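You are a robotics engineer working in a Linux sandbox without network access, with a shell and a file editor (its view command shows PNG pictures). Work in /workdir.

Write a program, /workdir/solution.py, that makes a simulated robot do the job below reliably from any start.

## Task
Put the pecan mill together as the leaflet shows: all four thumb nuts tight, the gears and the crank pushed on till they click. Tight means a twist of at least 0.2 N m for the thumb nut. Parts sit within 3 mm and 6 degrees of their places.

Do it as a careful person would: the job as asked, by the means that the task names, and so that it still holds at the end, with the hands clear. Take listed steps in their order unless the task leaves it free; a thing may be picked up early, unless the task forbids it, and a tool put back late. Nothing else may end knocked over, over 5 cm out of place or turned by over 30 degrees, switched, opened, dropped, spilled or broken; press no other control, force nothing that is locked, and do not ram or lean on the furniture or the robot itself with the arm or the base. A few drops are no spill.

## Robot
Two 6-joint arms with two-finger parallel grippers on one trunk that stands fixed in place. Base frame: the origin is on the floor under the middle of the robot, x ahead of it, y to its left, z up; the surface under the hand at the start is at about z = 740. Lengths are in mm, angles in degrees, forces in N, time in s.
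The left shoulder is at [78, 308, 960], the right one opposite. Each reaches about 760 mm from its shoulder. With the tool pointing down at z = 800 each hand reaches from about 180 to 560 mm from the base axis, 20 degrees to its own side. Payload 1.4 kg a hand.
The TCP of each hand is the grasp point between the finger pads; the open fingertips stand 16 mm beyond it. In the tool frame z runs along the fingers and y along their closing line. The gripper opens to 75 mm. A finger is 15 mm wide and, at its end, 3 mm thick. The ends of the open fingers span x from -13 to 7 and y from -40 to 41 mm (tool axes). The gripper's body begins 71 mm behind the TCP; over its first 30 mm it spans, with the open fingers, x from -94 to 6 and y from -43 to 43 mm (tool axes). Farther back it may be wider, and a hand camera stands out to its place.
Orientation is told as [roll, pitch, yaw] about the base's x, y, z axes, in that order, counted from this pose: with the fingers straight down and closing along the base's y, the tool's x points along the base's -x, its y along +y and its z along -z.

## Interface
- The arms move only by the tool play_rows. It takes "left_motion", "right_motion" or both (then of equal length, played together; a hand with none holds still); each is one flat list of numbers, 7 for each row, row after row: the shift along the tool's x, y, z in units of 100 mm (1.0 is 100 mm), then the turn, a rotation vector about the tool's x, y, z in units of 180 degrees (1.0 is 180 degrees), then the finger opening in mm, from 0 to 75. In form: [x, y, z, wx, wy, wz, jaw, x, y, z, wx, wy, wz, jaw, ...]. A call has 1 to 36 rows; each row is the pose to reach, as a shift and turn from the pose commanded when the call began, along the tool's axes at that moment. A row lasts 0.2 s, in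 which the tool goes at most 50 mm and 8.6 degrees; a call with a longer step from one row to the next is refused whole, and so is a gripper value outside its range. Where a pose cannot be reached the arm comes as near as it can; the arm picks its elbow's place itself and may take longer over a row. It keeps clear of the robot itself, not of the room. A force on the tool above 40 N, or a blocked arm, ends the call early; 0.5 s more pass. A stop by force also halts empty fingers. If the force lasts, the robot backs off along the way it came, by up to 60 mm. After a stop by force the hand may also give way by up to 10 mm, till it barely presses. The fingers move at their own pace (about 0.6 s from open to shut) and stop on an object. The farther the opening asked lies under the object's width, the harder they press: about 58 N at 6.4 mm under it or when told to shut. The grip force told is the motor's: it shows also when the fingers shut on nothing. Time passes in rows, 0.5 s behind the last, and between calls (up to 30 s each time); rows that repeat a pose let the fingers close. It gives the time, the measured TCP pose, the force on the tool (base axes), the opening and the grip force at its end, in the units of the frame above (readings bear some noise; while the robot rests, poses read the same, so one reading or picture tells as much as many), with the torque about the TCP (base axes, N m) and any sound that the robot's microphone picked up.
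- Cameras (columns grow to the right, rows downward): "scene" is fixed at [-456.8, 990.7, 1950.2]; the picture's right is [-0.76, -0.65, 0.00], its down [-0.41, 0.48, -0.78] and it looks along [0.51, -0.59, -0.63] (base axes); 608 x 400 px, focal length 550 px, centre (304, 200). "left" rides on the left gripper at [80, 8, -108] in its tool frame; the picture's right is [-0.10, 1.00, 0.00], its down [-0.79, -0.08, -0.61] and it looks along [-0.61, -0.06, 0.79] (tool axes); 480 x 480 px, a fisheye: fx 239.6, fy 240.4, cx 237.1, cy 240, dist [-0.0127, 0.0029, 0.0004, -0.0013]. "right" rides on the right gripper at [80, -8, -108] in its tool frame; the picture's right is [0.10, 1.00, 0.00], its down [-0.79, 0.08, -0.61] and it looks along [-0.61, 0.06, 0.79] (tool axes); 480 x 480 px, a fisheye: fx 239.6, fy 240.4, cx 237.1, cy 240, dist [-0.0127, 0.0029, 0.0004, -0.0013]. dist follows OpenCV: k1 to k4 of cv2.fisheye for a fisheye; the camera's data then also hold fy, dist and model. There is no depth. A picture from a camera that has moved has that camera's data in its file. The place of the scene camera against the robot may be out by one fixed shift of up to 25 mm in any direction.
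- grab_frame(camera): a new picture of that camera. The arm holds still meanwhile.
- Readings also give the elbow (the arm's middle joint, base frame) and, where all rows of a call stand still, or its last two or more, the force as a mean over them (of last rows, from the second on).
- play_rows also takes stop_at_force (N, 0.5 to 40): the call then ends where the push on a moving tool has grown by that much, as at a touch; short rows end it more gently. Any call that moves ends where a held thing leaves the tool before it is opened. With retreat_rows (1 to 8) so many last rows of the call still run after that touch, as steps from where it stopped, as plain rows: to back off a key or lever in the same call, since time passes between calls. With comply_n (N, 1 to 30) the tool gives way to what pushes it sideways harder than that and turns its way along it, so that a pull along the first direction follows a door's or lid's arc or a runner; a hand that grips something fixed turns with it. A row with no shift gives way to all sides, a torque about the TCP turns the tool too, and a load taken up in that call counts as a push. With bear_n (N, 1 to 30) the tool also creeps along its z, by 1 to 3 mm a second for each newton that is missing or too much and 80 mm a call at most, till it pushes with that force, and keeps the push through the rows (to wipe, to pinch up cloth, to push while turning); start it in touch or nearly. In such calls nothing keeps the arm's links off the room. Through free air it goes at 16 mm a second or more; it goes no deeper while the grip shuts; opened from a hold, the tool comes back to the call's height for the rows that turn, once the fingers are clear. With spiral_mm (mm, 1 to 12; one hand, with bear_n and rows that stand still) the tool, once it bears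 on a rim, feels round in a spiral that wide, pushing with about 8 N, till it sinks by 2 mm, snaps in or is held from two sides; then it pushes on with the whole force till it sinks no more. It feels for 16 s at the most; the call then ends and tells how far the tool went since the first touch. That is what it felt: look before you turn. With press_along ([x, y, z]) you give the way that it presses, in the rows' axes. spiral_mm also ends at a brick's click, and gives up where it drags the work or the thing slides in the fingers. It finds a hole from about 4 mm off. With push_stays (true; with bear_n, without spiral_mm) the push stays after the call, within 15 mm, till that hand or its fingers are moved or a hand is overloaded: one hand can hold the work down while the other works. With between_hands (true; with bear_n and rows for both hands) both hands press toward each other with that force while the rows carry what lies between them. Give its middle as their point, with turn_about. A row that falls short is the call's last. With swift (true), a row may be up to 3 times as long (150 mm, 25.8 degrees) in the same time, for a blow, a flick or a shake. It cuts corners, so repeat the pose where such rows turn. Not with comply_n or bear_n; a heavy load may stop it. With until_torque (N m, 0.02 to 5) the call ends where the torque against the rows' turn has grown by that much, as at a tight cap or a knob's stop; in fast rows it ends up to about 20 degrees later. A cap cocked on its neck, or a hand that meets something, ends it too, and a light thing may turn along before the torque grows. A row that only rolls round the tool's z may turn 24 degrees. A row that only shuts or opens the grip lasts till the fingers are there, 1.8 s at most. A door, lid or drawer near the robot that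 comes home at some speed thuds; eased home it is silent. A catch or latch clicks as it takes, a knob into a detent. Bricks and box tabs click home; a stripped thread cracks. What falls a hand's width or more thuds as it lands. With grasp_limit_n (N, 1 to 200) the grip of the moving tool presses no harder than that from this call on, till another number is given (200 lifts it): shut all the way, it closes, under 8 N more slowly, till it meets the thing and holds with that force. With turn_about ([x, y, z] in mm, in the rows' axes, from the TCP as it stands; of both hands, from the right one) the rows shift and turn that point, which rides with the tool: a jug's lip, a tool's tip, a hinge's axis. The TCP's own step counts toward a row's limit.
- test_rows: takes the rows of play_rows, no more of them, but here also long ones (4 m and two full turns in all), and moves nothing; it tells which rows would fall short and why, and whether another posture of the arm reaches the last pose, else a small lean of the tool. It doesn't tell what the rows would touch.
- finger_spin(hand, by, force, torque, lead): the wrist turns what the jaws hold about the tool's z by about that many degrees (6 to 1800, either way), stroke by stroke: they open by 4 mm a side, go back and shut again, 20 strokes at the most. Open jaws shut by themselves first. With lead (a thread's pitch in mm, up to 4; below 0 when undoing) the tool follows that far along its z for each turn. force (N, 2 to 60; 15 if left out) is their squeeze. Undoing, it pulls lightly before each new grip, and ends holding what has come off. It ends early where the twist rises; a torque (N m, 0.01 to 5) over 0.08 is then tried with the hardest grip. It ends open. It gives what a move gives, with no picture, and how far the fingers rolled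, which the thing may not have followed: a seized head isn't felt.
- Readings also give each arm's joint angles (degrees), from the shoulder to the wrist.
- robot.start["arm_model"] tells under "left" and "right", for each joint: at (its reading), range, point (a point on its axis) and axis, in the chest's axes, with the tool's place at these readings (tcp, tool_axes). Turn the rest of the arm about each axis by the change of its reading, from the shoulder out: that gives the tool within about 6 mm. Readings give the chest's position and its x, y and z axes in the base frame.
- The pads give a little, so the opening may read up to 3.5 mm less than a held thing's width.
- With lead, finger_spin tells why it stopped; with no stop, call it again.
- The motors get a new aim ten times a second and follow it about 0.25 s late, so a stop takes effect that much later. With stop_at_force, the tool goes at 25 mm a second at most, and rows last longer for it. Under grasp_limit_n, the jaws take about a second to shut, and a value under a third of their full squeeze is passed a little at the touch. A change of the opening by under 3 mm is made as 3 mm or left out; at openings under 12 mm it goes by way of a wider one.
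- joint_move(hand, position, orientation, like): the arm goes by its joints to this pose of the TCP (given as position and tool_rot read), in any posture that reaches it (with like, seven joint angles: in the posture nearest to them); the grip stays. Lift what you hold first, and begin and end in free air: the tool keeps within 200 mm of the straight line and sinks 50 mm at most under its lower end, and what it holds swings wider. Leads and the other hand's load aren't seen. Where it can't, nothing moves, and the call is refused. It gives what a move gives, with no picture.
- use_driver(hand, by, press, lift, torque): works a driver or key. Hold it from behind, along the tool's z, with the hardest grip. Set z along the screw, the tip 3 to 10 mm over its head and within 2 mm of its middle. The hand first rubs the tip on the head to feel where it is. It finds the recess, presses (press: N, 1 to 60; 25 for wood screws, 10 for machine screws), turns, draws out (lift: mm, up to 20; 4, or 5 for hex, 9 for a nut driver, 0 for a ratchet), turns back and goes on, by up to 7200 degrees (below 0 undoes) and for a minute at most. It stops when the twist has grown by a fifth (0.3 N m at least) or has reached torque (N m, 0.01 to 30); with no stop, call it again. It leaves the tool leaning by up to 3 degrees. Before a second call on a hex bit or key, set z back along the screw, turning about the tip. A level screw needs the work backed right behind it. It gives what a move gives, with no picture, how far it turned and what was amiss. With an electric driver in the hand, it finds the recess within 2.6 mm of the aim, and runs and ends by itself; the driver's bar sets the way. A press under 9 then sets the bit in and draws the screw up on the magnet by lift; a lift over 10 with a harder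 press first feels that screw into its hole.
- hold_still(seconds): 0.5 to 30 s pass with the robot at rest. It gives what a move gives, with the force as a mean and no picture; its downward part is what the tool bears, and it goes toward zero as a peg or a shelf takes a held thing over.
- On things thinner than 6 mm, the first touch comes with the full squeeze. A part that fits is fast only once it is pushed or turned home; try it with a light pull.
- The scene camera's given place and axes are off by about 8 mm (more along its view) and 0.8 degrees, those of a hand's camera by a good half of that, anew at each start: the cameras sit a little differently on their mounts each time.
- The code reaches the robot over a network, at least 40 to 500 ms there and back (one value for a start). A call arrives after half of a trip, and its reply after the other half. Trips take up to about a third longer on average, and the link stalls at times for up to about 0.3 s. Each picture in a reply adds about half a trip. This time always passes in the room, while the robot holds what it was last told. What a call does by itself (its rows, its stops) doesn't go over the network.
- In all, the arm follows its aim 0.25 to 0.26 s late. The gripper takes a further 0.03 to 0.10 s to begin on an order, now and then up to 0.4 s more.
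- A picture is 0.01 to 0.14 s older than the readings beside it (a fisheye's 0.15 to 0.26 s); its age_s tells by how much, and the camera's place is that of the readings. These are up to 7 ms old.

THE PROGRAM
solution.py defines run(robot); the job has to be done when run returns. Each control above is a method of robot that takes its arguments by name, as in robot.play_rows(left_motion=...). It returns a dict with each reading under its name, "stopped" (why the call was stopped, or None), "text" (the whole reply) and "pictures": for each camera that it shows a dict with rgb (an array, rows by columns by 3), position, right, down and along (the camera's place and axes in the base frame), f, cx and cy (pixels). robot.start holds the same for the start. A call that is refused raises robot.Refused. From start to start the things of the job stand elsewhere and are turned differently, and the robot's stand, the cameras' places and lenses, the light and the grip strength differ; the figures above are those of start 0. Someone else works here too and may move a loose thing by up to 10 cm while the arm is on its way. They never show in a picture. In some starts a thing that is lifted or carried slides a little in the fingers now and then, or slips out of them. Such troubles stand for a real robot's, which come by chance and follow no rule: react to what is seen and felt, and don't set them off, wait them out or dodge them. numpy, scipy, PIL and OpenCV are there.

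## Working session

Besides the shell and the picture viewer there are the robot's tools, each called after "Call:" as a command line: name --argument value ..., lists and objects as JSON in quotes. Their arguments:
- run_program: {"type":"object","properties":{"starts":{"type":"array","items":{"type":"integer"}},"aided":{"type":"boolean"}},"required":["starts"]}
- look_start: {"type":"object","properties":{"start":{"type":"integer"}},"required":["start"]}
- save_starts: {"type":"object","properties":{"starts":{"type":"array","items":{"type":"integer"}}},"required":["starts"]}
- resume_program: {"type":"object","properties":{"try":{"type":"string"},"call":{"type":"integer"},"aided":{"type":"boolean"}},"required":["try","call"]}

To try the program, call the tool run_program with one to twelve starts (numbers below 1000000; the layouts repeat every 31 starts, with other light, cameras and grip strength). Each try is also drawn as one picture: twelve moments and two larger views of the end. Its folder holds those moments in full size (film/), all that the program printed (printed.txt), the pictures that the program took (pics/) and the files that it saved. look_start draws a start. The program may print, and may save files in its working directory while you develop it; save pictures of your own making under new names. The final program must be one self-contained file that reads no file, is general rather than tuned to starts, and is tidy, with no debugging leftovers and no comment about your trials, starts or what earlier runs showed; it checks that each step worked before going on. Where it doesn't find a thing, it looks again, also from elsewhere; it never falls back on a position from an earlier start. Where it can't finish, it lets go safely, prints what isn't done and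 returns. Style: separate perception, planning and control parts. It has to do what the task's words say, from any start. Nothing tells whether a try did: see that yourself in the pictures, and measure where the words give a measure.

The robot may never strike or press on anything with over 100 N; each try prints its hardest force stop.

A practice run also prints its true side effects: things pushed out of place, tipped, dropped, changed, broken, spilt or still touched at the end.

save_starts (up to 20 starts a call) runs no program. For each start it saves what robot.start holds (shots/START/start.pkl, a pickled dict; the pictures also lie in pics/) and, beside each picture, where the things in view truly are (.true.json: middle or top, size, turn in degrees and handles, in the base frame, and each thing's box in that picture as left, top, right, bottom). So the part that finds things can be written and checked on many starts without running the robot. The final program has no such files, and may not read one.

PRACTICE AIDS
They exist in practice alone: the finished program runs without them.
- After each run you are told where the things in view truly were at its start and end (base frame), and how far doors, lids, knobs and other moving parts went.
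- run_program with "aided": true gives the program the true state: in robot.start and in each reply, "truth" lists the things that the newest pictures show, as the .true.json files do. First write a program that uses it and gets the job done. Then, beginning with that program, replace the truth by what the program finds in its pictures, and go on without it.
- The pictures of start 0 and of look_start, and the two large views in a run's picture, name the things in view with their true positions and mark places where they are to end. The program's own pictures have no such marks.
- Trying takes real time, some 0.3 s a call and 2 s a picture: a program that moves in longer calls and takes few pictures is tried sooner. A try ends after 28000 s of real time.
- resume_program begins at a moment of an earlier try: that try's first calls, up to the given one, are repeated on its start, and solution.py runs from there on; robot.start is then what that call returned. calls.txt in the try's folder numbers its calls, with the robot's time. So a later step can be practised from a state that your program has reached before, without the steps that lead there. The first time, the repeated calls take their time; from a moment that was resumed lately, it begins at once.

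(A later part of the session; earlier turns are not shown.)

```bash
cd /workdir; cat src/45_kit.py src/48_bench.py
```

```text
# ---------------------------------------------------------------- planning: how parts are held and where they go

Grip = namedtuple("Grip", "tool width cost")
Rest = namedtuple("Rest", "place period")  # a part's place over a spot of the bench, and the turn that leaves it alike
SPINS = np.array([spin(Z, a) for a in range(0, 360, 15)])
FINGER_PADS = ((-3, 0, 0), (-1, 0, 8))


def carried(poses, balls):
    """The balls at each of the poses."""
    centres = balls[:, :3] @ poses[..., :3, :3].swapaxes(-1, -2) + poses[..., None, :3, 3]
    return np.concatenate([centres, np.broadcast_to(balls[:, 3:], centres.shape[:-1] + (1,))], axis=-1)


def pinches(spot, closing, width, pads=FINGER_PADS, cost=0.0, either_way=False):
    """Grips with the pads on a spot of a part, closing along an axis, the fingers coming from all round it."""
    y = unit(closing)
    x = unit(np.cross(y, Z if abs(y[2]) < 0.9 else X))
    base = pose(spot, np.c_[x, y, np.cross(x, y)])
    return [Grip(base @ spin(Z, flip) @ spin(Y, angle) @ shift(*np.negative(pad)), width, cost + pad[2] / 16)
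            for flip in ((0, 180) if either_way else (0,)) for angle in range(0, 360, 10) for pad in pads]


class Kind:
    """A kind of part: its shape, the turns that leave it alike, the ways that it can lie, and the grips that it allows."""

    def __init__(self, name, pieces, turns, rests, grips, pass_mark, weight, pitch=2.0, lift=0.3, skew_limit=12, margin=0.3):
        self.name, self.shape, self.turns, self.rests = name, Shape(pieces, pitch), np.array(turns), rests
        self.pass_mark, self.weight, self.lift, self.skew_limit = pass_mark, weight, lift, skew_limit
        self.small = self.shape.radius < 30  # too small for a picture to tell its distance and its lean
        skin = Shape(pieces, 7.0).outline(1e4 * unit((1, 2, 3)))[0]
        self.balls = np.c_[skin, np.full(len(skin), 1.5)]
        self.grips = [grip for grip in grips if self._clears(grip, margin)]
        lying = carried(rests[0].place @ np.array([g.tool for g in self.grips]), hand_balls(40))
        self.handy = (lying[..., 2] - lying[..., 3]).min(axis=1) > 1.5  # the grips that the bench top leaves room for

    def _clears(self, grip, margin):
        """True if the open fingers come to a grip without touching the part."""
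        ways = (carried(grip.tool @ shift(z=-back), hand_balls(grip.width + 6)) for back in (0, 7, 14, 21, 28, 36))
        return all(np.min(self.shape.depth(balls[:, :3]) - balls[:, 3]) > margin for balls in ways)


@lru_cache(maxsize=None)
def hand_balls(jaw):
    """Balls (x, y, z, radius; tool axes) that fill the fingers, the gripper's body and its camera."""
    balls = []
    sections = np.array(FINGER[::-1])
    for z in (14, 11, 7, 3, -1, -5, -10, -15, -21, -28, -36, -46, -58):
        back, front, thick = [np.interp(z, sections[:, 0], sections[:, k]) for k in (1, 2, 3)]
        for x in np.linspace(back + thick / 2, front - thick / 2, 5):
            balls += [(x, side * (jaw + thick) / 2, z, thick / 2) for side in SIGNS]
    balls += [(x, y, -82, 17) for x in (-82, -56, -30, -5) for y in (-32, -11, 11, 32)]
    balls += [(-44, 0, z, 38) for z in (-110, -135, -166)] + [(x, 0, -110, 13) for x in (5, 20, 35, 50, 65)]
    return np.array(balls + [(80, y, -108, 22) for y in (-8, 8)])


def bearing_kind(paint, height, notched_on_top):
    grips = [g for x, cost in ((0, 0), (-8, 0.3), (8, 0.3), (-32, 2), (32, 2))
             for g in pinches((x, 0, height - 7), Y, 10, ((-3, 0, 8),), cost)]
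    grips += [g for x in (-32, 32) for g in pinches((x, 0, height / 2), Z, height, ((0, 0, 12),), 2, True)]
    rests = [Rest(shift(), 180), Rest(shift(y=height / 2, z=5) @ LEVEL, 360)]
    return Kind(f"{paint} bearing", bearing_pieces(paint, height, notched_on_top), SPINS[::12], rests, grips, 0.76, 0.2,
                lift=3, skew_limit=48)


def roller_kind(name, paint, crank_end):
    ends = [Grip(pose((dx, 0, 22.3), np.diag([-1, 1, -1])) @ spin(Z, flip), 65, 0) for flip in (0, 180) for dx in (-3, 0, 3)]
    return Kind(name, roller_pieces(paint, crank_end), [spin(Y, a) for a in range(0, 360, 6)],
                [Rest(shift(z=z), 360) for z in (29, 18)], ends + pinches((0, 0, 0), X, 36, ((-3, 0, 2),), 1), 0.63, 3.0, lift=4)


def hopper_kind():
    wall = pinches((0, -35.5, 48), (0, 0.984, 0.179), 3.2, ((-3, 0, 2),), either_way=True)
    grips = wall + [g._replace(tool=spin(Z, 90) @ g.tool) for g in wall]
    return Kind("hopper", hopper_pieces(), SPINS[::12], [Rest(shift(), 180)], grips, 0.7, 3.4, pitch=3)


def box_kind():
    grips = [g for i in SIGNS for g in pinches((i * 33.9, -22, 34), X, 3.2, ((-3, 0, 3),), either_way=True)]
    grips += [g for i in SIGNS for g in pinches((i * 17, -39.4, 35), Y, 3.2, ((-3, 0, 3),), 0.5, either_way=True)]
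    return Kind("catch box", box_pieces(), SPINS[:1], [Rest(shift(), 360)], grips, 0.64, 0.8, pitch=3, margin=2.5)


def pushed_box_kind():
    """The catch box with, for grips, the poses in which open fingers touch its front on both sides of the knob, or shut ones the knob."""
    both = [(g, -41, 47) for a in (-25, 0, 25) for g in pinches((0, 0, 18), turn(Y, a) @ X, 36, ((0, 0, 15),), abs(a) / 80, True)]
    shut = [(g, -58.3, 31) for a in range(0, 180, 30) for g in pinches((0, 0, 19), turn(Y, a) @ X, -4, ((0, 0, 15),), 1.2, True)]
    shut += [(g._replace(tool=spin(X, a) @ g.tool), -58.3, 31) for a in (20, 30)
             for g in pinches((0, 0, 19), Y, -4, ((0, 0, 15),), 1.2, True) if g.tool[2, 2] < -0.7]
    pushes = []
    for grip, front, height in both + shut:
        if grip.tool[1, 2] > 0.3 and grip.tool[2, 2] < 0:
            balls = carried(grip.tool, hand_balls(grip.width + 6))
            reach = (balls[:, 1] + balls[:, 3])[balls[:, 2] < height].max()
            pushes.append(Grip(shift(y=front - 0.5 - reach) @ grip.tool, grip.width, grip.cost - 15 / 16))
    return Kind("catch box", box_pieces(), SPINS[:1], [Rest(shift(), 360)], pushes, 0.64, 0.0, pitch=3)


def head_on(grip, degrees=31):
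    """True for a grip on a hub that can push hard along the hub's axis."""
    return grip.tool[2, 2] < -np.cos(np.radians(degrees)) and np.hypot(*grip.tool[:2, 3]) < 12


def gear_kind(paint, weight):
    grips = [g for g in pinches((0, 0, 16), Y, 20, ((-1, 0, 9), (0, 0, 11), (0, 0, 13))) if head_on(g)]
    return Kind(f"{paint} gear", gear_pieces(paint), SPINS, [Rest(shift(), 0)], grips, 0.72, weight)


def crank_kind():
    rests = [Rest(shift(y=30, z=10.6) @ spin(Y, 90 * i) @ shift(z=-20), 360) for i in SIGNS] + [Rest(shift(y=30), 360)]
    grips = [g._replace(cost=g.cost + 1 + g.tool[2, 2]) for a in range(0, 180, 30) for z in (11, 12.5)
             for g in pinches((0, 0, z), turn(Z, a) @ Y, 21, ((0, 0, 10),), z - 11.5, True)]
    return Kind("crank", crank_pieces(), SPINS[:1], rests, grips, 0.76, 0.8)


def frame_kind():
    webs = [g for i in SIGNS for y in (-20, -10, 0, 10, 20) for z in (112, 124, 137)
            for g in pinches((47 * i, y, z), X, 6, ((-3, 0, 0),), (abs(y) + z - 112) / 40, True)]
    walls = [g for x, y in STUDS for z in (115, 135) for g in pinches((x, y, z), Y, 18, ((-3, 0, 0),), 1.5, True)]
    return Kind("mill frame", frame_pieces(), SPINS[:1], [Rest(shift(), 360)], webs + walls, 0.5, 25.0, pitch=4)


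def knobbed_kind(name, pieces, height, width):
    grips = [g for a in (0, 30, 60) for g in pinches((0, 0, height), turn(Z, a) @ Y, width)]
    return Kind(name, pieces, SPINS[::6], [Rest(shift(), 90)], grips, 0.76, 0.3)


MILL, BOX, HOPPER, CRANK = frame_kind(), box_kind(), hopper_kind(), crank_kind()
WHITE, BLUE = bearing_kind("white", 25, True), bearing_kind("blue", 34.5, False)
BLACK_ROLLER, SILVER_ROLLER = roller_kind("black roller", "black", False), roller_kind("silver roller", "silver", True)
ROLLERS = BLACK_ROLLER, SILVER_ROLLER
BLACK_GEAR, BRASS_GEAR = gear_kind("black", 0.3), gear_kind("brass", 1.0)
GUARD, LID = knobbed_kind("finger guard", guard_pieces(), 37, 13.6), knobbed_kind("hopper lid", lid_pieces(), 31, 24)
NUT = Kind("thumb nut", nut_pieces(), SPINS, [Rest(shift(), 0)], pinches((0, 0, 11), Y, 26, ((0, 0, 7), (0, 0, 10))), 0.97, 0.1)
KIT = {BLUE: 2, BRASS_GEAR: 1, BLACK_GEAR: 1, HOPPER: 1, LID: 1, BLACK_ROLLER: 1, SILVER_ROLLER: 1, CRANK: 1, GUARD: 1, NUT: 4,
       BOX: 1, WHITE: 2}  # those that are easiest to tell come first


class Seat:
    """A part's place in the mill's axes, the way that it comes from (up to where it is free), how far short of its
    place it stops before it is screwed or pressed home, the grips that serve, and by how much it must come from above."""

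    def __init__(self, kind, place, lead, short=0.0, serves=lambda grip: True, rise=0.0):
        self.kind, self.place, self.out, self.lead = kind, place, unit(lead), np.linalg.norm(lead) - short
        self.hover = (self.lead + 12) * self.out + rise * Z  # where the hand takes aim
        self.serves, self.serving = serves, np.array([serves(grip) for grip in kind.grips])
        self.play = {BOX: 8.0, WHITE: 7.0, BLUE: 7.0, HOPPER: 6.0, NUT: 4.5}.get(kind, 3.5)  # nothing can stop it so little short
        self.twist = 9.0 if kind in (BLACK_GEAR, BRASS_GEAR) else 1.5  # degrees, to and fro, where it catches
        self.stops = shift(*short * self.out) @ place @ (SPINS if kind is CRANK else kind.turns)


BOX_START = Seat(BOX, shift(0, -66, 7.5), -52 * Y, rise=16)
BOX_SEAT = Seat(BOX, shift(0, -22.3, 8), -47 * Y)
BOX_PUSH = Seat(pushed_box_kind(), BOX_SEAT.place, -52 * Y)
WHITE_SEATS = [Seat(WHITE, shift(0, y, SILL), 68 * Z) for y in (SLOT_Y, -SLOT_Y)]
ROLLER_SEATS = [Seat(kind, shift(x, 0, AXLE_Z), 45 * Z) for kind, x in zip(ROLLERS, (-AXLE_X, AXLE_X))]
BLUE_SEATS = [Seat(BLUE, shift(0, y, AXLE_Z), 43 * Z) for y in (SLOT_Y, -SLOT_Y)]
HOPPER_SEAT = Seat(HOPPER, shift(z=TOP), 28 * Z)
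NUT_SEATS = [Seat(NUT, shift(x, y, TOP + PLATE + 1), 24 * Z, 7) for x, y in STUDS]
PRESS_SEATS = [Seat(BLACK_GEAR, shift(-AXLE_X, -55, AXLE_Z) @ LEVEL, -26 * Y, 3),
               Seat(BRASS_GEAR, shift(AXLE_X, -55, AXLE_Z) @ LEVEL, -43 * Y, 3),
               Seat(CRANK, shift(AXLE_X, -75, AXLE_Z) @ LEVEL, -24 * Y, 3, lambda grip: head_on(grip, 55))]
GUARD_SEAT = Seat(GUARD, shift(z=157), 61 * Z)
LID_SEAT = Seat(LID, shift(z=202), 20 * Z)
LEAFLET = [BOX_SEAT, *WHITE_SEATS, *ROLLER_SEATS, *BLUE_SEATS, HOPPER_SEAT, *NUT_SEATS, *PRESS_SEATS, GUARD_SEAT, LID_SEAT]
# ---------------------------------------------------------------- planning: what is known of the bench

CELLS = bench_grid(CELL)[:, :, 0, :2]


def cell_of(points):
    index = np.round((points[..., :2] - CELLS[0, 0]) / CELL).astype(int)
    return tuple(np.clip(index[..., k], 0, CELLS.shape[k] - 1) for k in (0, 1))


def footprint(*things):
    """The cells within the convex outline of shapes at their places."""
    rows, columns = cell_of(np.vstack([apply(place, shape.corners) for shape, place in things]))
    return cv2.fillConvexPoly(np.zeros(CELLS.shape[:2], np.uint8), cv2.convexHull(np.int32(np.c_[columns, rows])), 1) > 0


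def opened(cells, size):
    return cv2.morphologyEx(np.uint8(cells), cv2.MORPH_OPEN, np.ones((size, size))) > 0


class Clutter:
    """Whatever else stands on the bench, as an obstacle. Wide things are taken to rise away from the robot."""

    def __init__(self, covered):
        height = np.float32(opened(covered, 9))[::2, ::2]
        for row in range(1, len(height)):
            height[row] *= min(1, row) * np.minimum(height[row - 1] + 4 * CELL, 270)
        levels = np.arange(1, 330, 2 * CELL)
        self.distance = np.float16(2 * CELL * distance_transform_edt(height[..., None] < levels) - CELL)
        self.corners = np.array([[*CELLS[0, 0], TABLE], [*CELLS[-1, -1], TABLE + 270]])

    def depth(self, points):
        rows, columns = cell_of(points)
        levels = np.clip(np.round((points[:, 2] - TABLE) / (2 * CELL)).astype(int), 0, self.distance.shape[2] - 1)
        return self.distance[rows // 2, columns // 2, levels]


class Part:
    def __init__(self, kind, place):
        self.kind, self.place = kind, place
        self.missed = []  # tool poses at which the fingers have failed to take it


class Bench:
    """The mill's place, the places of its seated parts in its axes, the loose parts, and what else takes up room."""

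    def __init__(self, mill):
        self.mill, self.seated, self.turned, self.loose, self.cradles, self.fixed = mill, {}, {}, [], [], []
        self.covered, self.top, self.clutter = np.zeros(CELLS.shape[:2], bool), np.zeros(CELLS.shape[:2], bool), []

    def add(self, kind, place):
        self.loose.append(Part(kind, place))
        if kind in ROLLERS and place[2, 3] > TABLE + 23.5:
            self.cradles.append((CRADLE, flat_pose(*place[:2, 3], heading(place[:3, 1]) - 90, place[2, 3])))

    def lacking(self, *held):
        """How many parts of each kind are not accounted for."""
        known = [thing.kind for thing in [*self.loose, *self.seated, *held]]
        return {kind: count - known.count(kind) for kind, count in KIT.items() if count > known.count(kind)}

    def things(self, *without):
        """Shapes with their places, but for some loose parts or seats."""
        return ([(FRAME, self.mill)] + self.cradles
                + [(seat.kind.shape, self.mill @ place) for seat, place in self.seated.items() if seat not in without]
                + [(part.kind.shape, part.place) for part in self.loose if part not in without])

    def obstacles(self, *without):
        return [(ROBOT, np.eye(4))] + self.things(*without)

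    def chart(self, bare):
        """Takes note of the cells that do not look bare. Between and behind the known things there surely is bench."""
        things = self.things()
        self.top |= footprint(*things, *[(shape, shift(150, 100 * i) @ place) for shape, place in things for i in SIGNS])
        self.covered = opened(~bare, 2)
        self.clutter = [(Clutter(self.covered & ~footprint(*things)), np.eye(4))]

    def room(self, without=(), kept_free=False):
        """For each cell the distance to the nearest thing; the bench is taken to end just beyond its sure part."""
        taken = self.covered | kept_free | (distance_transform_edt(~self.top) > 12 / CELL)
        for thing in self.things(*without):
            taken |= footprint(thing)
        return CELL * distance_transform_edt(~taken)
```

```bash
cd /workdir; cat src/50_planning.py src/52_transfer.py
```

```text
# ---------------------------------------------------------------- planning: clearances, grips and routes

ROBOT = Shape([Piece(p.corners) for p in [box((-90, 171), (-455, 455), (810, 910)), box((-80, 85), (-90, 90), (890, 1700))]
               + [barrel(80, (890, 1040), arm_base(side)[:2]) for side in SIGNS]])  # with the distance that it keeps from itself


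class Balls:
    """Balls as an obstacle."""

    def __init__(self, balls):
        self.balls = balls
        self.corners = np.vstack([balls[:, :3] - balls[:, 3:], balls[:, :3] + balls[:, 3:]])

    def depth(self, points):
        return (cdist(points, self.balls[:, :3]) - self.balls[:, 3]).min(axis=1)


def arm_balls(side, joints):
    """Balls along the forearm and the wrist."""
    shares = np.array([[0, 1, 0, 0], [0, 0.75, 0.25, 0], [0, 0.5, 0.5, 0], [0, 0.25, 0.75, 0], [0, 0, 1, 0], [0, 0, 0.5, 0.5]])
    centres = shares @ chain(side, joints)[0]
    return np.concatenate([centres, np.full(centres.shape[:-1] + (1,), 52.0)], axis=-1)


def clearance(balls, obstacles, enough=30.0, floor=TABLE):
    """For each set of balls its least distance from the bench top and the obstacles (shapes with their places)."""
    least = np.minimum(enough, (balls[..., 2] - balls[..., 3]).min(axis=-1) - floor)
    low, high = (balls[..., :3] - balls[..., 3:]).min(axis=1) - enough, (balls[..., :3] + balls[..., 3:]).max(axis=1) + enough
    for shape, place in obstacles:
        corners = apply(place, shape.corners)
        sets = np.flatnonzero((least > -3) & np.all((low < corners.max(0)) & (high > corners.min(0)), axis=1))
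        if len(sets):
            local, radii = apply(inv(place), balls[sets, :, :3]), balls[sets, :, 3]
            room = np.maximum(shape.corners.min(0) - local, local - shape.corners.max(0)).max(axis=-1) - radii
            near = room < least[sets, None]
            room[near] = np.maximum(room[near], shape.depth(local[near]) - radii[near])
            least[sets] = np.minimum(least[sets], room.min(axis=-1))
    return least


def strain(arm, ways, jaw, obstacles, least=1.0):
    """How awkward each way (a row of tool poses) is for an arm: infinite where it cannot be gone."""
    joints = arm.joints(ways)
    room = leeway(joints).min(axis=-1) - np.where(np.ptp(joints, axis=-2).max(axis=-1) > 70, 99, 0)
    free = np.where(room > 1.5 + least, 30.0, -99.0)
    for k in range(ways.shape[1]):
        left = np.flatnonzero(free > least)
        for some in np.array_split(left, len(left) // 200 + 1) if len(left) else ():
            balls = np.concatenate([carried(ways[some, k], hand_balls(jaw)), arm_balls(arm.side, joints[some, k])], axis=1)
            free[some] = np.minimum(free[some], clearance(balls, obstacles))
    return np.where(free > least, 8 / np.maximum(room, 1) + 4 / np.maximum(free - least + 1.5, 1), np.inf)


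def shifted(tools, steps):
    """Each tool pose moved by each of the steps (base axes)."""
    return np.array([shift(*step) for step in steps]) @ tools[:, None]


def backed(tools, distances):
    """Each tool pose drawn back along its fingers by each of the distances."""
    return tools[:, None] @ np.array([shift(z=-d) for d in distances])


def route(arm, start, goal, balls, obstacles, chance):
    """Joint waypoints from start to goal that keep a hand's balls clear, or None; and the distance that they keep."""
    def room(joints):
        tools = arm.tool(joints)
        return clearance(np.concatenate([carried(tools, balls), arm_balls(arm.side, joints)], axis=1), obstacles)

    def passable(way, wanted):
        steps = np.vstack([np.linspace(a, b, int(abs(b - a).max() / 2) + 2) for a, b in zip(way, way[1:])])
        needs = np.min([end + 1.5 * abs(steps - joints).max(axis=1) - 2 for end, joints in zip(ends, (start, goal))], axis=0)
        return np.all(room(steps) >= np.minimum(needs, wanted))

    def exits(end, wanted):
        tool = arm.tool(end)
        steps = [70 * Z, 150 * Z, 220 * Z, -70 * tool[:3, 2], 150 * Z - 70 * unit((tool[:3, 3] - arm_base(arm.side)) * (1, 1, 0))]
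        legs = [[end - lift * np.eye(6)[1]] for lift in (8, 18, 32)]
        legs += [arm.joints(shifted(tool[None], [step / 2, step])[0]) for step in steps]
        return [[end]] + [[end, *leg] for leg in legs
                          if leeway(np.array(leg)).min() > min(2, leeway(end)) and passable([end, *leg], wanted)]

    def detour(leg):
        joints = leg[-1] + chance.normal((0, -10, 0, 0, 0, 0), 14)
        return leg + [np.clip(joints, LIMITS[:, 0] + 3, LIMITS[:, 1] - 3)] * int(leeway(joints) > -10)

    ends = room(np.array([start, goal]))
    for wanted in (25, 12, 4):
        if passable([start, goal], wanted):
            return [goal], wanted
        outs, ins = exits(start, wanted), exits(goal, wanted)
        pairs = [(out, in_) for out in outs for in_ in ins]
        pairs += [[detour(leg) for leg in pairs[k]] for k in chance.integers(len(pairs), size=80)]
        ways = [out + in_[::-1] for out, in_ in pairs]
        for way in sorted(ways, key=lambda way: np.linalg.norm(np.diff(way, axis=0), axis=1).sum()):
            if passable(way, wanted):
                return way[1:], wanted
    return None, 0


SURVEY = np.array([[-28, 11, 99, 71, 90, -28], [-21, 40, 57, 71, 89, 59], [14, 38, 60, 67, 91, -76],
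                   [42, 32, 68, 68, 91, -28], [26, 39, 58, 68, 89, 66], [21, 7, 103, 70, 90, 21]], float)
PARK = np.array([-45, 0, 105, 70, 90, -15], float)
OVERHEAD = 955.0


def lookouts(arm, target, distances, lowest=OVERHEAD):
    """Joint positions at which a hand's camera sees a spot clear of the fingers."""
    sight = np.array([-0.31, 0, 0.95])
    tools = np.array([pose(target, turn(Z, yaw) @ turn(Y, 180 + pitch) @ turn(X, roll)) @ shift(*-far * sight - arm.mount[:3, 3])
                      for yaw in range(0, 360, 20) for pitch in (-50, -35, -20, -5, 10) for roll in (-30, -15, 0, 15, 30)
                      for far in distances])
    joints = arm.joints(tools)
    balls = np.concatenate([carried(tools, hand_balls(75)), arm_balls(arm.side, joints)], axis=1)
    return joints[(leeway(joints) > 6) & ((balls[..., 2] - balls[..., 3]).min(axis=1) > lowest - 18)]


def spread_out(choices, taken, count):
    """So many of the choices, each as unlike the taken ones as can be."""
    taken = list(taken)
    for _ in range(count if len(choices) else 0):
        taken.append(choices[np.linalg.norm(choices[:, None] - np.array(taken), axis=2).min(axis=1).argmax()])
        yield taken[-1]
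# ---------------------------------------------------------------- planning: taking parts to their seats

Pick = namedtuple("Pick", "cost arm grip part place jaw")  # place: the part's, turned as the grip wants it
Put = namedtuple("Put", "cost hold place taker")  # taker: the other hand's pick, or None if the part is laid down
NO_PUT = Put(np.inf, None, None, None)
PICK_SLACK, SEAT_SLACK = 14, 5  # by how much the fingers open beyond a part's width


def grip_strains(arm, grips, places, ways, slack, obstacles, wanted=True, least=1.0):
    """For each grip on a part and each place of the part, the strain of the way that goes with them."""
    strains = np.full((len(grips), len(places)), np.inf)
    tools, widths, _ = map(np.array, zip(*grips))
    for width in set(widths):
        some = np.flatnonzero((widths == width) & wanted)
        poses = (places @ tools[some, None]).reshape(-1, 4, 4)
        found = np.full(len(poses), np.inf)
        reached = np.flatnonzero(leeway(arm.joints(poses)) > 0) if len(some) else []
        if len(reached):
            found[reached] = strain(arm, ways(poses[reached]), min(OPEN, width + slack), obstacles, least)
        strains[some] = found.reshape(len(some), len(places))
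    return strains


def bench_strains(arm, grips, places, obstacles, wanted=True, least=1.0, slack=PICK_SLACK):
    def ways(tools):
        return np.concatenate([backed(tools, (0, 15, 35, 55)), shifted(tools, [40 * Z])], axis=1)

    return grip_strains(arm, grips, places, ways, slack, obstacles, wanted, least)


def seat_strains(arm, grips, seat, mill, obstacles, wanted=True, least=1.0):
    steps = np.vstack([np.outer((0, 0.15, 0.3, 0.65), seat.lead * seat.out), seat.hover]) @ mill[:3, :3].T

    def ways(tools):
        return np.concatenate([shifted(tools, steps), backed(tools, (20, 50))], axis=1)

    return grip_strains(arm, grips, mill @ seat.stops, ways, SEAT_SLACK, obstacles, wanted, least)


def grip_costs(kind):
    return np.array([grip.cost for grip in kind.grips])


def seat_costs(arms, seat, mill, obstacles):
    """For each arm and each grip, what it takes to bring a part into its seat."""
    return np.array([seat_strains(arm, seat.kind.grips, seat, mill, obstacles, seat.serving).min(axis=1)
                     for arm in arms]) + grip_costs(seat.kind)


def picks(arms, part, obstacles, onward=None):
    """The ways to pick a part up, the best first, given what each arm's grips cost from there on."""
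    kind, found = part.kind, []
    places = part.place @ kind.turns
    tools = places @ np.array([grip.tool for grip in kind.grips])[:, None]
    shunned = sum(4 * (np.add(*gap(tool, tools)) < 22) for tool in part.missed)
    for arm, costs in zip(arms, [grip_costs(kind)] * len(arms) if onward is None else onward):
        strains = bench_strains(arm, kind.grips, places, obstacles, np.isfinite(costs)) + costs[:, None] + shunned
        found += [Pick(row.min(), arm, grip, part, places[row.argmin()], min(OPEN, grip.width + PICK_SLACK))
                  for grip, row in zip(kind.grips, strains) if row.min() < np.inf]
    return sorted(found, key=lambda pick: pick.cost)


def skewed_picks(arms, part, obstacles):
    """Picks for a part that no hand can meet squarely: the fingers come askew and turn it as they shut."""
    kind, found = part.kind, []
    around = obstacles + [(kind.shape, part.place)]
    for angle in range(12, kind.skew_limit + 1, 12):
        skews = np.array([shift(z=8) @ spin(axis, angle) @ shift(z=-8) for axis in circle(1, 0, 12)[:-1, [0, 2, 1]]])
        for grip in kind.grips:
            places = (part.place @ kind.turns[:, None] @ grip.tool @ skews @ inv(grip.tool)).reshape(-1, 4, 4)
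            for arm in arms:
                row = bench_strains(arm, [grip], places, around, slack=PICK_SLACK + 0.6 * angle)[0] + grip.cost + angle / 8
                if row.min() < np.inf:
                    found.append(Pick(row.min(), arm, grip, part, places[row.argmin()], min(OPEN, grip.width + PICK_SLACK + 0.6 * angle)))
        if len(found) > 3:
            break
    return sorted(found, key=lambda pick: pick.cost)


def any_picks(arms, part, obstacles):
    return some_of(picks(arms, part, obstacles) or skewed_picks(arms, part, obstacles))


def some_of(holds, count=24):
    """The best holds and an even choice of the others."""
    return holds[:count // 3] + holds[count // 3::len(holds) // (count - count // 3) + 1]


def resting_places(kind, room, near):
    """Free places for a part to lie in, spot by spot, from a point outward."""
    rests = [rest for rest in kind.rests if apply(rest.place, kind.shape.corners)[:, 2].min() < 10]
    turned = np.array([spin(Z, yaw) @ rest.place for rest in rests for yaw in np.arange(0, max(rest.period, 1), 20)])
    outlines = carried(turned, kind.balls[::3])[..., :2]
    spots, rooms = CELLS[::3, ::3].reshape(-1, 2), room[::3, ::3].ravel()
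    order = np.argsort(np.linalg.norm(spots - near, axis=1) - 2 * np.minimum(rooms, kind.shape.radius + 35))
    spots = spots[order[rooms[order] > 20]]
    while len(spots):
        spot, free = spots[0], room[cell_of(outlines + spots[0])].min(axis=1) > 16
        spots = spots[np.linalg.norm(spots - spot, axis=1) > 45 * free.any()]
        if free.any():
            yield shift(*spot, TABLE) @ turned[free]


def plan_rest(arms, kind, holds, onward, room, near, obstacles, detour=np.inf, least=1.0):
    """The best of some holds and a place to lay the part down in, from where it can be taken on.

    If it cannot, that costs a detour.
    """
    best = NO_PUT
    for count, places in enumerate(resting_places(kind, room, near)):
        alike = (places[:, None] @ kind.turns).reshape(-1, 4, 4)
        there = np.full((len(holds), len(alike)), np.inf)
        for arm in arms:
            own = [k for k, hold in enumerate(holds) if hold.arm is arm]
            if own:
                there[own] = bench_strains(arm, [holds[k].grip for k in own], alike, obstacles, least=least)
        there += np.array([hold.cost for hold in holds])[:, None]
        reached = np.isfinite(there).any(axis=0).reshape(len(places), -1).any(axis=1).repeat(len(kind.turns))
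        if reached.any():
            on = np.min([(bench_strains(arm, kind.grips, alike[reached], obstacles, np.isfinite(costs)) + costs[:, None]).min(axis=0)
                         for arm, costs in zip(arms, onward)], axis=0).reshape(-1, len(kind.turns)).min(axis=1)
            costs = there[:, reached] + np.minimum(on, detour).repeat(len(kind.turns))
            k, place = np.unravel_index(costs.argmin(), costs.shape)
            if costs[k, place] < best.cost:
                best = Put(costs[k, place], holds[k], alike[reached][place], None)
        if best.cost < 4 + count or count > 24:
            break
    return best


def offering_poses(arm):
    """Poses of a hand that holds a part out to the other one, above the mill."""
    tools = np.array([pose((x, y * arm.side, 1070), turn(Z, -yaw * arm.side) @ turn(Y, pitch) @ turn(Z, roll))
                      for x in (360, 440) for y in (-40, 40) for yaw in (0, 30, 60, 90)
                      for pitch in (70, 95, 120, 145) for roll in range(0, 360, 20)])
    return tools[leeway(arm.joints(tools)) > 8]


def plan_meeting(arms, kind, hold, onward, obstacles):
    """A place in the air where the other hand can take a held part with a grip that takes it on."""
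    giver, taker = arms if hold.arm is arms[0] else arms[::-1]
    costs = onward[arms.index(taker)]
    ways = [(costs[k], kind.grips[k], turn_) for k in some_of([k for k in np.argsort(costs) if costs[k] < np.inf])
            for turn_ in kind.turns[::len(kind.turns) // 12 or 1]]
    giving = np.vstack(carried(backed(hold.grip.tool[None], (0, 25, 50))[0], hand_balls(min(OPEN, hold.grip.width + 8))))
    offers, options = offering_poses(giver), []
    for cost, grip, turn_ in ways:
        jaw = min(OPEN, grip.width + PICK_SLACK)
        room = clearance(carried(backed((turn_ @ grip.tool)[None], (0, 25, 55))[0], hand_balls(jaw)), [(Balls(giving), np.eye(4))],
                         floor=-np.inf).min()
        if room > 5:
            places = offers @ inv(hold.grip.tool) @ turn_
            free = leeway(taker.joints(backed(places @ grip.tool, (0, 55)))).min(axis=1)
            options += [(cost + 12 / room + 20 / free[k], offers[k], grip, places[k], jaw) for k in np.argsort(-free)[:4] if free[k] > 6]
    for cost, offer, grip, place, jaw in sorted(options, key=lambda option: option[0])[:40]:
        body = Balls(np.vstack([carried(offer, hand_balls(OPEN))[-30:], arm_balls(giver.side, giver.joints(offer))]))
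        strains = (strain(giver, backed(offer[None], (0, 50)), OPEN, obstacles, 10)
                   + strain(taker, backed((place @ grip.tool)[None], (0, 25, 55)), jaw, obstacles + [(body, np.eye(4))], 10))
        if strains[0] < np.inf:
            place_ = offer @ inv(hold.grip.tool)
            return Put(hold.cost + cost + strains[0], hold, place_, Pick(cost, taker, grip, Part(kind, place_), place, jaw))
    return NO_PUT


def plan_relay(arms, kind, hold, onward, obstacles):
    """A first hand-over after which a second one gives the part back with a grip that takes it on."""
    other = arms[hold.arm is arms[0]]
    between = np.full(np.shape(onward), np.inf)
    for k in some_of(list(np.argsort(grip_costs(kind))), 9):
        between[arms.index(other), k] = plan_meeting(arms, kind, Pick(0, other, kind.grips[k], hold.part, None, 0), onward, obstacles).cost
    return plan_meeting(arms, kind, hold, between, obstacles)


def plan_regrasp(arms, bench, holds, onward, obstacles, least=1.0):
    """How to come from one of some holds to a grip that takes a part on: by way of the bench, or from hand to hand."""
    part = holds[0].part
    kind, near = part.kind, (part.place[:2, 3] + (380, 0)) / 2
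    lane = kind is not BOX and BOX_SEAT not in bench.seated and footprint((LANE, bench.mill))
    room, best = bench.room([part], lane), NO_PUT
    if kind not in ROLLERS:
        best = plan_rest(arms, kind, holds, onward, room, near, obstacles, least=least)
    for plan, count, enough in ((plan_meeting, 9, 9), (plan_relay, 3, 99)):
        for hold in some_of(holds, count):
            if best.cost > enough:
                best = min(best, plan(arms, kind, hold, onward, obstacles), key=lambda put: put.cost)
    return best if best.hold else plan_rest(arms, kind, holds, onward, room, near, obstacles, 50, least)


def plan_fetch(arms, bench, seat):
    """The pick that starts a part on its way to a seat, straight if that can be; None if there is none."""
    parts = [part for part in bench.loose if part.kind is seat.kind]
    onward = seat_costs(arms, seat, bench.mill, bench.obstacles(*parts))
    for clutter in (bench.clutter, []) if onward.min() < np.inf else ():
        straight = [pick for part in parts for pick in picks(arms, part, bench.obstacles(part) + clutter, onward)[:1]]
        if straight:
            return min(straight, key=lambda pick: pick.cost)
        for part in parts:
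            holds = any_picks(arms, part, bench.obstacles(part) + clutter)
            put = plan_regrasp(arms, bench, holds, onward, bench.obstacles(part) + clutter) if holds else NO_PUT
            if put.hold:
                return put.hold
    return None


def find_blocker(arms, bench, seat):
    """A loose part without which the next one could be picked up and seated."""
    parts = [part for part in bench.loose if part.kind is seat.kind]
    spots = [part.place for part in parts] + [bench.mill @ shift(*seat.out * seat.lead) @ seat.place]
    for other in sorted(bench.loose, key=lambda other: min(gap(other.place, spot)[0] for spot in spots))[:len(parts) + 5]:
        if (seat_costs(arms, seat, bench.mill, bench.obstacles(other, *parts)).min() < np.inf
                and any(any_picks(arms, part, bench.obstacles(other, part)) for part in parts if part is not other)):
            return other
    return None


def best_stop(hold, seat, bench):
    """The place in its seat, in the mill's axes, that a part is brought to the most easily as it is held; or None."""
    if not seat.serves(hold.meant) or gap(hold.meant.tool, hold.grip.tool)[1] > 15 and seat in PRESS_SEATS:
        return None
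    strains = seat_strains(hold.arm, [hold.grip], seat, bench.mill, bench.obstacles(), least=-1.0)[0]
    hanging = 1 - seat.stops[:, 2, 1] if seat.kind is CRANK else 0
    return seat.stops[np.argmin(strains + hanging)] if strains.min() < np.inf else None


Sweep = namedtuple("Sweep", "rating arm tools entry")  # the hand comes down from above one of the poses
SWEEP_STEP, SWEEP_JAW, SWEEP_HOVER = 7.5, 34, 30


def plan_sweep(arms, seat, mill, obstacles):
    """The hand and its poses, in the mill's axes, for the best clockwise stroke on a nut that has come down."""
    best = Sweep(-np.inf, None, None, 0)
    turns = np.array([spin(Z, -angle) for angle in np.arange(0, 450, SWEEP_STEP)])
    for grip in [g for g in pinches((0, 0, 11), Y, 26, ((0, 0, 8.5),)) if g.tool[2, 2] < -0.7]:
        tools = seat.place @ turns @ grip.tool
        for arm in arms:
            strains, entries = [strain(arm, shifted(mill @ tools, np.outer(heights, Z)), SWEEP_JAW, obstacles, least)
                                for heights, least in (((0, 8), 2.0), ((18, SWEEP_HOVER), 0.0))]
            smooth, run = abs(np.diff(arm.joints(mill @ tools), axis=0, prepend=0)).max(axis=1) < 4 * SWEEP_STEP, 0
            for k in range(len(tools)):
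                run = (run * smooth[k] + 1) * np.isfinite(strains[k])
                length = min(run, 12)
                first = k + 1 - (run + length) // 2
                chosen = slice(first, first + length)
                if length > 3 and entries[chosen].min() < np.inf:
                    rating = np.log(length - 2) - 0.9 * np.arccos(-grip.tool[2, 2]) - 0.1 * strains[chosen].mean()
                    if rating > best.rating:
                        best = Sweep(rating, arm, tools[chosen], entries[chosen].argmin())
    return best
```

```bash
cd /workdir; cat src/54_millplan.py src/60_control.py
```

```text
# ---------------------------------------------------------------- planning: where the mill should stand

Shove = namedtuple("Shove", "way in_the_way kept_free")
BASE = Shape([box((-100, 100), (-76, 64), (0, FLOOR))])
LANE = Shape([box((-45, 45), (-190, -76), (0, FLOOR))])  # where the catch box is brought in
HARD_SEATS = [*WHITE_SEATS, *ROLLER_SEATS, *PRESS_SEATS, BOX_PUSH, BOX_START, *BLUE_SEATS, *NUT_SEATS]


def first_seat(kind):
    return BOX_START if kind is BOX else next(seat for seat in LEAFLET if seat.kind is kind)


def before(seat, mill):
    """The robot and the mill, as it is when a seat's turn comes."""
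    earlier = LEAFLET[:LEAFLET.index(seat)] if seat in LEAFLET else []
    return [(ROBOT, np.eye(4)), (FRAME, mill)] + [(other.kind.shape, mill @ other.place) for other in earlier]


def within_reach(arms, mill, limit):
    return (all(seat_costs(arms, seat, mill, before(seat, mill))[:, seat.kind.handy | (seat.kind is CRANK)].min()
                - grip_costs(seat.kind)[seat.serving].min() < limit for seat in HARD_SEATS)
            and all(plan_sweep(arms, seat, mill, before(seat, mill)).arm for seat in NUT_SEATS))


def stranded(arms, bench, mill):
    """The loose parts that the mill, standing at a place, will keep the hands from when their turn comes."""
    return [part for part in bench.loose if gap(part.place, mill)[0] < 300
            and not any_picks(arms, part, before(first_seat(part.kind), mill) + bench.cradles)]


def plan_aside(arms, bench, holds, mill, kept_free, least=1.0):
    """Where to lay a part that must not stay where it is, with the mill to stand at a place."""
    part = holds[0].part
    seat = first_seat(part.kind)
    onward, room = seat_costs(arms, seat, mill, before(seat, mill)), bench.room([part], kept_free)
    for clutter in (bench.clutter, []):
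        obstacles = bench.obstacles(part) + before(seat, mill)[1:] + clutter
        put = plan_rest(arms, part.kind, holds, onward, room, (part.place[:2, 3] + (380, 0)) / 2, obstacles, 6, least)
        if put.hold:
            return put
    return NO_PUT


def stretch(mills):
    """By how much the mill stands too far from the shoulders, or its front too near the chest, at a rough count."""
    seats = np.array([(mills @ seat.place)[:, :2, 3] for seat in WHITE_SEATS + ROLLER_SEATS])
    far = np.min([np.linalg.norm(seats - arm_base(side)[:2], axis=-1) for side in SIGNS], axis=0).max(axis=0)
    spans = np.array([[(mills @ seat.place)[:, :2, 3] - arm_base(side)[:2] for seat in NUT_SEATS] for side in SIGNS])
    behind = np.sum(unit(spans) * mills[:, :2, 0], axis=-1) * np.sign(STUDS)[:, :1]
    nuts = (np.linalg.norm(spans, axis=-1) - np.interp(behind, (-0.5, 0, 0.5), (600, 545, 475))).min(axis=0).max(axis=0)
    front = (mills @ shift(y=-300))[:, 0, 3]
    return np.max([far - 525, nuts, 150 - front, 0.3 * (front - 640), 350 - mills[:, 0, 3]], axis=0)


def flat_ways(start, goal):
    """Ways over the bench between two places: shifting and turning at once, or one after the other."""
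    step, angle = goal[:3, 3] - start[:3, 3], wrap(yaw_of(goal) - yaw_of(start))
    shares = np.linspace(0, 1, int(np.linalg.norm(step) / 20 + abs(angle) / 10) + 2)
    late, early = np.clip(2 * shares - 1, 0, 1), np.clip(2 * shares, 0, 1)
    for shifts, turns in ((shares, shares), (early, late), (late, early)):
        way = np.tile(start, (len(shares), 1, 1))
        way[:, :3, 3] += shifts[:, None] * step
        way[:, :3, :3] = Rotation.from_rotvec(np.radians(angle * turns)[:, None] * Z).as_matrix() @ start[:3, :3]
        yield way


def flat_distance(shape, places, points):
    """For each place of an oblong shape, the distance of points on the bench from it."""
    local = (points - places[:, None, :2, 3]) @ places[:, :2, :2]
    return np.maximum(shape.corners[:, :2].min(0) - local, local - shape.corners[:, :2].max(0)).max(axis=-1)


def shoves(bench, goals, covered):
    """For each goal of the mill that nothing fixed bars, the cheapest way there with the parts that lie in it."""
    barred = np.any([footprint(cradle) for cradle in bench.cradles] + [covered], axis=0)
    brink = distance_transform_edt(~bench.top) > 24 / CELL
    rims = [cells & ~cv2.erode(np.uint8(cells), np.ones((3, 3))).astype(bool) for cells in (barred, brink)]
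    groups = [CELLS[rim][::2] for rim in rims] + [apply(part.place, part.kind.balls[::8, :3])[:, :2] for part in bench.loose]
    points, owner = np.vstack(groups), np.repeat(np.arange(len(groups)), [len(group) for group in groups])
    near = np.linalg.norm(points - bench.mill[:2, 3], axis=1) < 480
    points, owner = points[near], owner[near]
    needed = np.minimum(12, flat_distance(BASE, bench.mill[None], points)[0] - 2)
    in_lane = ~np.isin(owner, [1] + [2 + k for k, part in enumerate(bench.loose) if part.kind is BOX])
    for index, goal in enumerate(goals):
        lane = set(owner[in_lane & (flat_distance(LANE, goal[None], points)[0] < np.where(owner, 6, -6))])
        options = []
        for way in flat_ways(bench.mill, goal) if 0 not in lane else ():
            hit = lane | set(owner[flat_distance(BASE, way, points).min(axis=0) < needed])
            if not hit & ({0, 1} | {2 + k for k, part in enumerate(bench.loose) if part in bench.fixed}):
                options.append((index, way, [bench.loose[k - 2] for k in hit]))
        if options:
            yield min(options, key=lambda option: len(option[2]))


def shove_along(way, in_the_way):
    swept = [footprint((BASE, a), (BASE, b)) for a, b in zip(way, way[1:])] + [footprint((LANE, way[-1]))]
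    return Shove(way, in_the_way, np.any(swept, axis=0))


def plan_shove(arms, bench, goal=None):
    """A way for the mill to where the hands reach all its seats, to an earlier goal if it can be; it may also stay."""
    if goal is not None:
        far, wide = gap(bench.mill, goal)
        there = far < 14 and wide < 6 and within_reach(arms, bench.mill, 3.5 if far > 6 or wide > 3 else 8)
        for covered in (bench.covered, bench.covered & False):
            for _, way, in_the_way in shoves(bench, np.array([bench.mill, goal][not there:]), covered):
                return shove_along(way, in_the_way)
    goals = np.array([bench.mill] + [flat_pose(x, y, yaw, TABLE) for x in range(360, 580, 20) for y in range(-200, 220, 25)
                                     for yaw in range(-225, 50, 15)])
    far, wide = gap(bench.mill, goals)
    costs = (far + wide > 0) + far / 150 + wide / 60 + np.maximum(stretch(goals) + 20, 0) / 20
    order = np.argsort(np.where(stretch(goals) < 0, costs, np.inf))[:1100]
    for covered, limit in ((bench.covered, 2.4), (bench.covered, 5), (bench.covered & False, 5)):
        options = sorted(shoves(bench, goals[order], covered), key=lambda option: costs[order[option[0]]] + 0.8 * len(option[2]))
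        for _, way, in_the_way in options[:20]:
            if within_reach(arms, way[-1], limit) and (limit > 3 or not any(p.kind in ROLLERS for p in stranded(arms, bench, way[-1]))):
                return shove_along(way, in_the_way)
    return None


def plan_drag(arms, way, obstacles):
    """The arm and the grip that take the mill the farthest along a way, and how many of its places that covers."""
    best = np.inf, None, None, 0
    tools = np.array([grip.tool for grip in MILL.grips])
    tipping = max(abs(unit((inv(a) @ b)[:3, 3])[1]) for a, b in zip(way, way[1:])) * (tools[:, 2, 3] - 112) / 8
    for arm in arms:
        costs = strain(arm, backed(way[0] @ tools, (0, 20, 50)), 30, obstacles + [(FRAME, way[0])]) + grip_costs(MILL)
        for count in range(2, len(way) + 1):
            step = np.concatenate([(way[count - 2] @ tools)[:, None], backed(way[count - 1] @ tools, (0, 45))], axis=1)
            costs = np.maximum(costs, strain(arm, step, 30, obstacles, 4.0) + grip_costs(MILL))
            rating = (costs + tipping).min() - 10 * count / len(way)
            if rating < best[0]:
                best = rating, arm, MILL.grips[(costs + tipping).argmin()], count
    return best[1:]
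# ---------------------------------------------------------------- control: one arm

STIFFNESS = np.array([80.0, 80.0, 80.0, 10.0, 10.0, 10.0])  # N m a radian
FRICTION = np.array([0.22, 0.7, 0.42, 0.45, 0.45, 0.45])  # degrees by which each joint trails its aim


class Trouble(Exception):
    """A step has not worked out."""


class Stopped(Trouble):
    """The robot has ended a move early."""


class NoWay(Trouble):
    """A hand cannot get to a pose."""


class MillAstray(Trouble):
    """The mill does not show where it should."""


class PartAstray(Trouble):
    def __init__(self, part):
        super().__init__(f"the {part.kind.name} is not where it was")
        self.part = part


class Link:
    """The robot, with its newest readings and the sounds that it has heard."""

    def __init__(self, robot):
        self.robot, self.reply, self.heard = robot, robot.start, ""

    def play(self, **arguments):
        self.reply = self.robot.play_rows(**arguments)
        self.heard += "".join(line for line in self.reply["text"].splitlines() if "heard" in line)
        count_call(self.reply)  #D
        return self.reply["stopped"] or ("out of reach" in self.reply["text"] and "out of reach")

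    def settle(self, hand):
        """Makes the pose that a hand is told to keep the one that it has."""
        with suppress(self.robot.Refused):
            self.reply = self.robot.joint_move(hand=hand, position=list(self.reply[f"{hand}_position"]),
                                               orientation=list(self.reply[f"{hand}_tool_rot"]))

    def picture(self, camera):
        count_call(None)  #D
        return self.robot.grab_frame(camera=camera)["pictures"][camera]


class Hand:
    """One arm and its gripper. Poses are true ones; `aim` is what the soft joints were last told."""

    def __init__(self, link, name):
        self.link, self.name, self.side, self.jaw, self.hold = link, name, SIDES[name], OPEN, None
        self.aim, self.goal, self.trim = self.joints, self.joints, np.zeros(6)
        self.arm = Arm(self.side, inv(self.read_pose) @ camera_pose(link.reply["pictures"][name]))

    def read(self, what):
        return np.array(self.link.reply[f"{self.name}_{what}"], float)

    @property
    def read_pose(self):
        rotation = Rotation.from_euler("xyz", self.read("tool_rot"), degrees=True).as_matrix()
        return pose(self.read("position"), rotation * (-1, 1, -1))

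    @property
    def joints(self):
        told = np.delete(self.read("joint angles"), 2)
        return told + np.clip(np.nan_to_num(solve(self.side, self.read_pose) - told), -0.05, 0.05)

    @property
    def tool(self):
        return self.arm.tool(self.joints)

    @property
    def width(self):
        return float(self.read("grip_width"))

    def twist(self, axis):
        """The torque that the hand bears about the z axis of a pose."""
        lever = (self.tool - axis)[:3, 3] / 1000
        return (self.read("wrist_torque") + np.cross(lever, self.read("force"))) @ axis[:3, 2]

    def rows(self, aims, jaws):
        here = inv(chain(self.side, self.aim)[1])
        steps = pose_step(here @ chain(self.side, np.array(aims))[1])
        return np.c_[steps / (100, 100, 100, 180, 180, 180), jaws].ravel().tolist()

    def fine_steps(self, aims, last, millimetres=48.0, degrees=8.4):
        """For each aim the steps through joint space, each short enough for a row, that lead to it."""
        steps = []
        for aim in aims:
            for count in range(1, 200):
                way = last + np.linspace(0, 1, count + 1)[:, None] * (aim - last)
                tools = chain(self.side, way)[1]
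                far, wide = gap(tools[:-1], tools[1:])
                if far.max() < millimetres and wide.max() < degrees:
                    break
            steps.append(way[1:])
            last = aim
        return steps

    def play(self, aims, jaw=None):
        """Runs through joint aims, with one opening for all or for each."""
        steps = self.fine_steps(np.clip(aims, LIMITS[:, 0], LIMITS[:, 1]), self.aim)
        jaws = np.broadcast_to(np.clip(self.jaw if jaw is None else jaw, 0, OPEN), len(steps))
        aims, jaws = np.vstack(steps), np.repeat(jaws, [len(s) for s in steps])
        for k in range(0, len(aims), 36):
            rows = slice(k, k + 36)
            stop = self.link.play(**{f"{self.name}_motion": self.rows(aims[rows], jaws[rows])})
            self.aim, self.jaw = aims[rows][-1], float(jaws[rows][-1])
            if stop:
                log("  STOP", self.name, "at", self.joints, "rows", aims[rows][0], aims[rows][-1], [l for l in self.link.reply["text"].splitlines() if "reach" in l or "stop" in l][:2])  #D
                if not self.link.reply["stopped"]:
                    self.link.settle(self.name)
                self.aim = self.goal = self.joints
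                raise Stopped(f"the {self.name} arm stopped: {stop}")

    def straining(self, joints, force, torque=(0, 0, 0)):
        """The aim at which the arm bears its load at a joint position, and exerts a force and a torque."""
        if np.isnan(joints).any():
            raise Trouble(f"the {self.name} arm is too short")
        weight, centre = self.hold.load if self.hold else (0.0, np.zeros(3))
        lever = chain(self.side, joints)[1][:3, :3] @ centre / 1000
        wrench = np.r_[force + weight * Z, torque + np.cross(lever, weight * Z)]
        return joints + self.trim + np.degrees(jacobian(self.side, joints).T @ wrench / STIFFNESS)

    def follow(self, way, force=(0, 0, 0), jaw=None):
        """Runs through joint positions, aiming beyond each by the joints' friction."""
        aims, at, lead = [], self.joints, np.zeros(6)
        for joints in way:
            moving = abs(joints - at) > 0.08
            at, lead = np.where(moving, joints, at), np.where(moving, np.sign(joints - at) * FRICTION, lead)
            aims.append(self.straining(joints, force) + lead)
        self.goal = np.array(way[-1])
        self.play(aims, jaw)

    def travel(self, waypoints, jaw=None, pace=35.0):
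        """Goes through joint waypoints, so many mm a row, slowing down at each."""
        self.trim, way = np.zeros(6), [self.goal]
        for steps in self.fine_steps(waypoints, self.goal, pace, pace / 5.4):
            way += list(steps[:-1])
            way += [way[-1] + (steps[-1] - way[-1]) * share for share in (0.55, 0.8, 0.93, 1.0)]
        self.follow(way[1:], jaw=jaw)

    def glide(self, *tools, pace=4.0, **options):
        """Moves the tool straight through poses, so many mm a row."""
        way = []
        for start, end in zip([self.arm.tool(self.goal), *tools], tools):
            far, wide = gap(start, end)
            way += [blend(start, end, s) for s in np.linspace(0, 1, int(max(far, 2 * wide) / pace) + 2)[1:]]
        self.follow(self.arm.joints(np.array(way + way[-1:])), **options)

    def arrive(self, tool, way_in, within=0.8):
        """Comes to a pose along a short way, again and again, trimming the aim by what it misses."""
        across = np.eye(3) - 0.75 * np.outer(unit(way_in), unit(way_in))
        for _ in range(4):
            self.glide(shift(*-way_in) @ tool, tool, pace=3)
            if np.linalg.norm(across @ (self.tool - tool)[:3, 3]) < within:
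                break
            self.trim = np.clip(self.trim + 0.8 * (self.goal - self.joints), -1, 1)

    def lean(self, tool, force, torque=(0, 0, 0)):
        """Builds up a push at a pose."""
        goal = self.arm.joints(tool)
        last, aim, self.goal = self.aim, self.straining(goal, force, torque), goal
        self.play([last + (aim - last) * min(1, k / 4) for k in range(1, 7)])

    def relax(self):
        """Stops pushing, where the hand is."""
        self.trim = np.zeros(6)
        self.lean(self.tool, np.zeros(3))

    def grip(self, jaw):
        self.play([self.aim] * 2, jaw)

    def withdraw(self, distance=50.0):
        """Draws back along the fingers, as far as the arm allows."""
        tools = backed(self.arm.tool(self.goal)[None], np.linspace(0, distance, 11))[0]
        free = (leeway(self.arm.joints(tools)) > 0) & (clearance(carried(tools, hand_balls(OPEN)), [(ROBOT, np.eye(4))], floor=0) > -3)
        with suppress(Stopped):
            self.glide(tools[max(np.cumprod(free).sum() - 1, 0)], pace=6)

    def look(self):
        return View(self.link.picture(self.name), self.arm, self.width)


class Hold:
    """A part in a hand: the grip as it was meant, as it was taken, and as the newest picture shows it."""

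    def __init__(self, arm, part, grip, miss):
        self.arm, self.part, self.kind, self.meant = arm, part, part.kind, grip
        self.taken = grip.tool @ step_pose(miss * (1, 0, 1, 0, 1, 0))  # shutting fingers centre a part and square it
        self.grip, self.cost, self.match = grip._replace(tool=self.taken), 0.0, 0.75
        self.doubt = 2.0 if part.kind in (WHITE, BLUE) else 1.0  # bearings show only their narrow sides

    @property
    def load(self):
        return self.kind.weight, apply(inv(self.grip.tool), self.kind.shape.centre)
```

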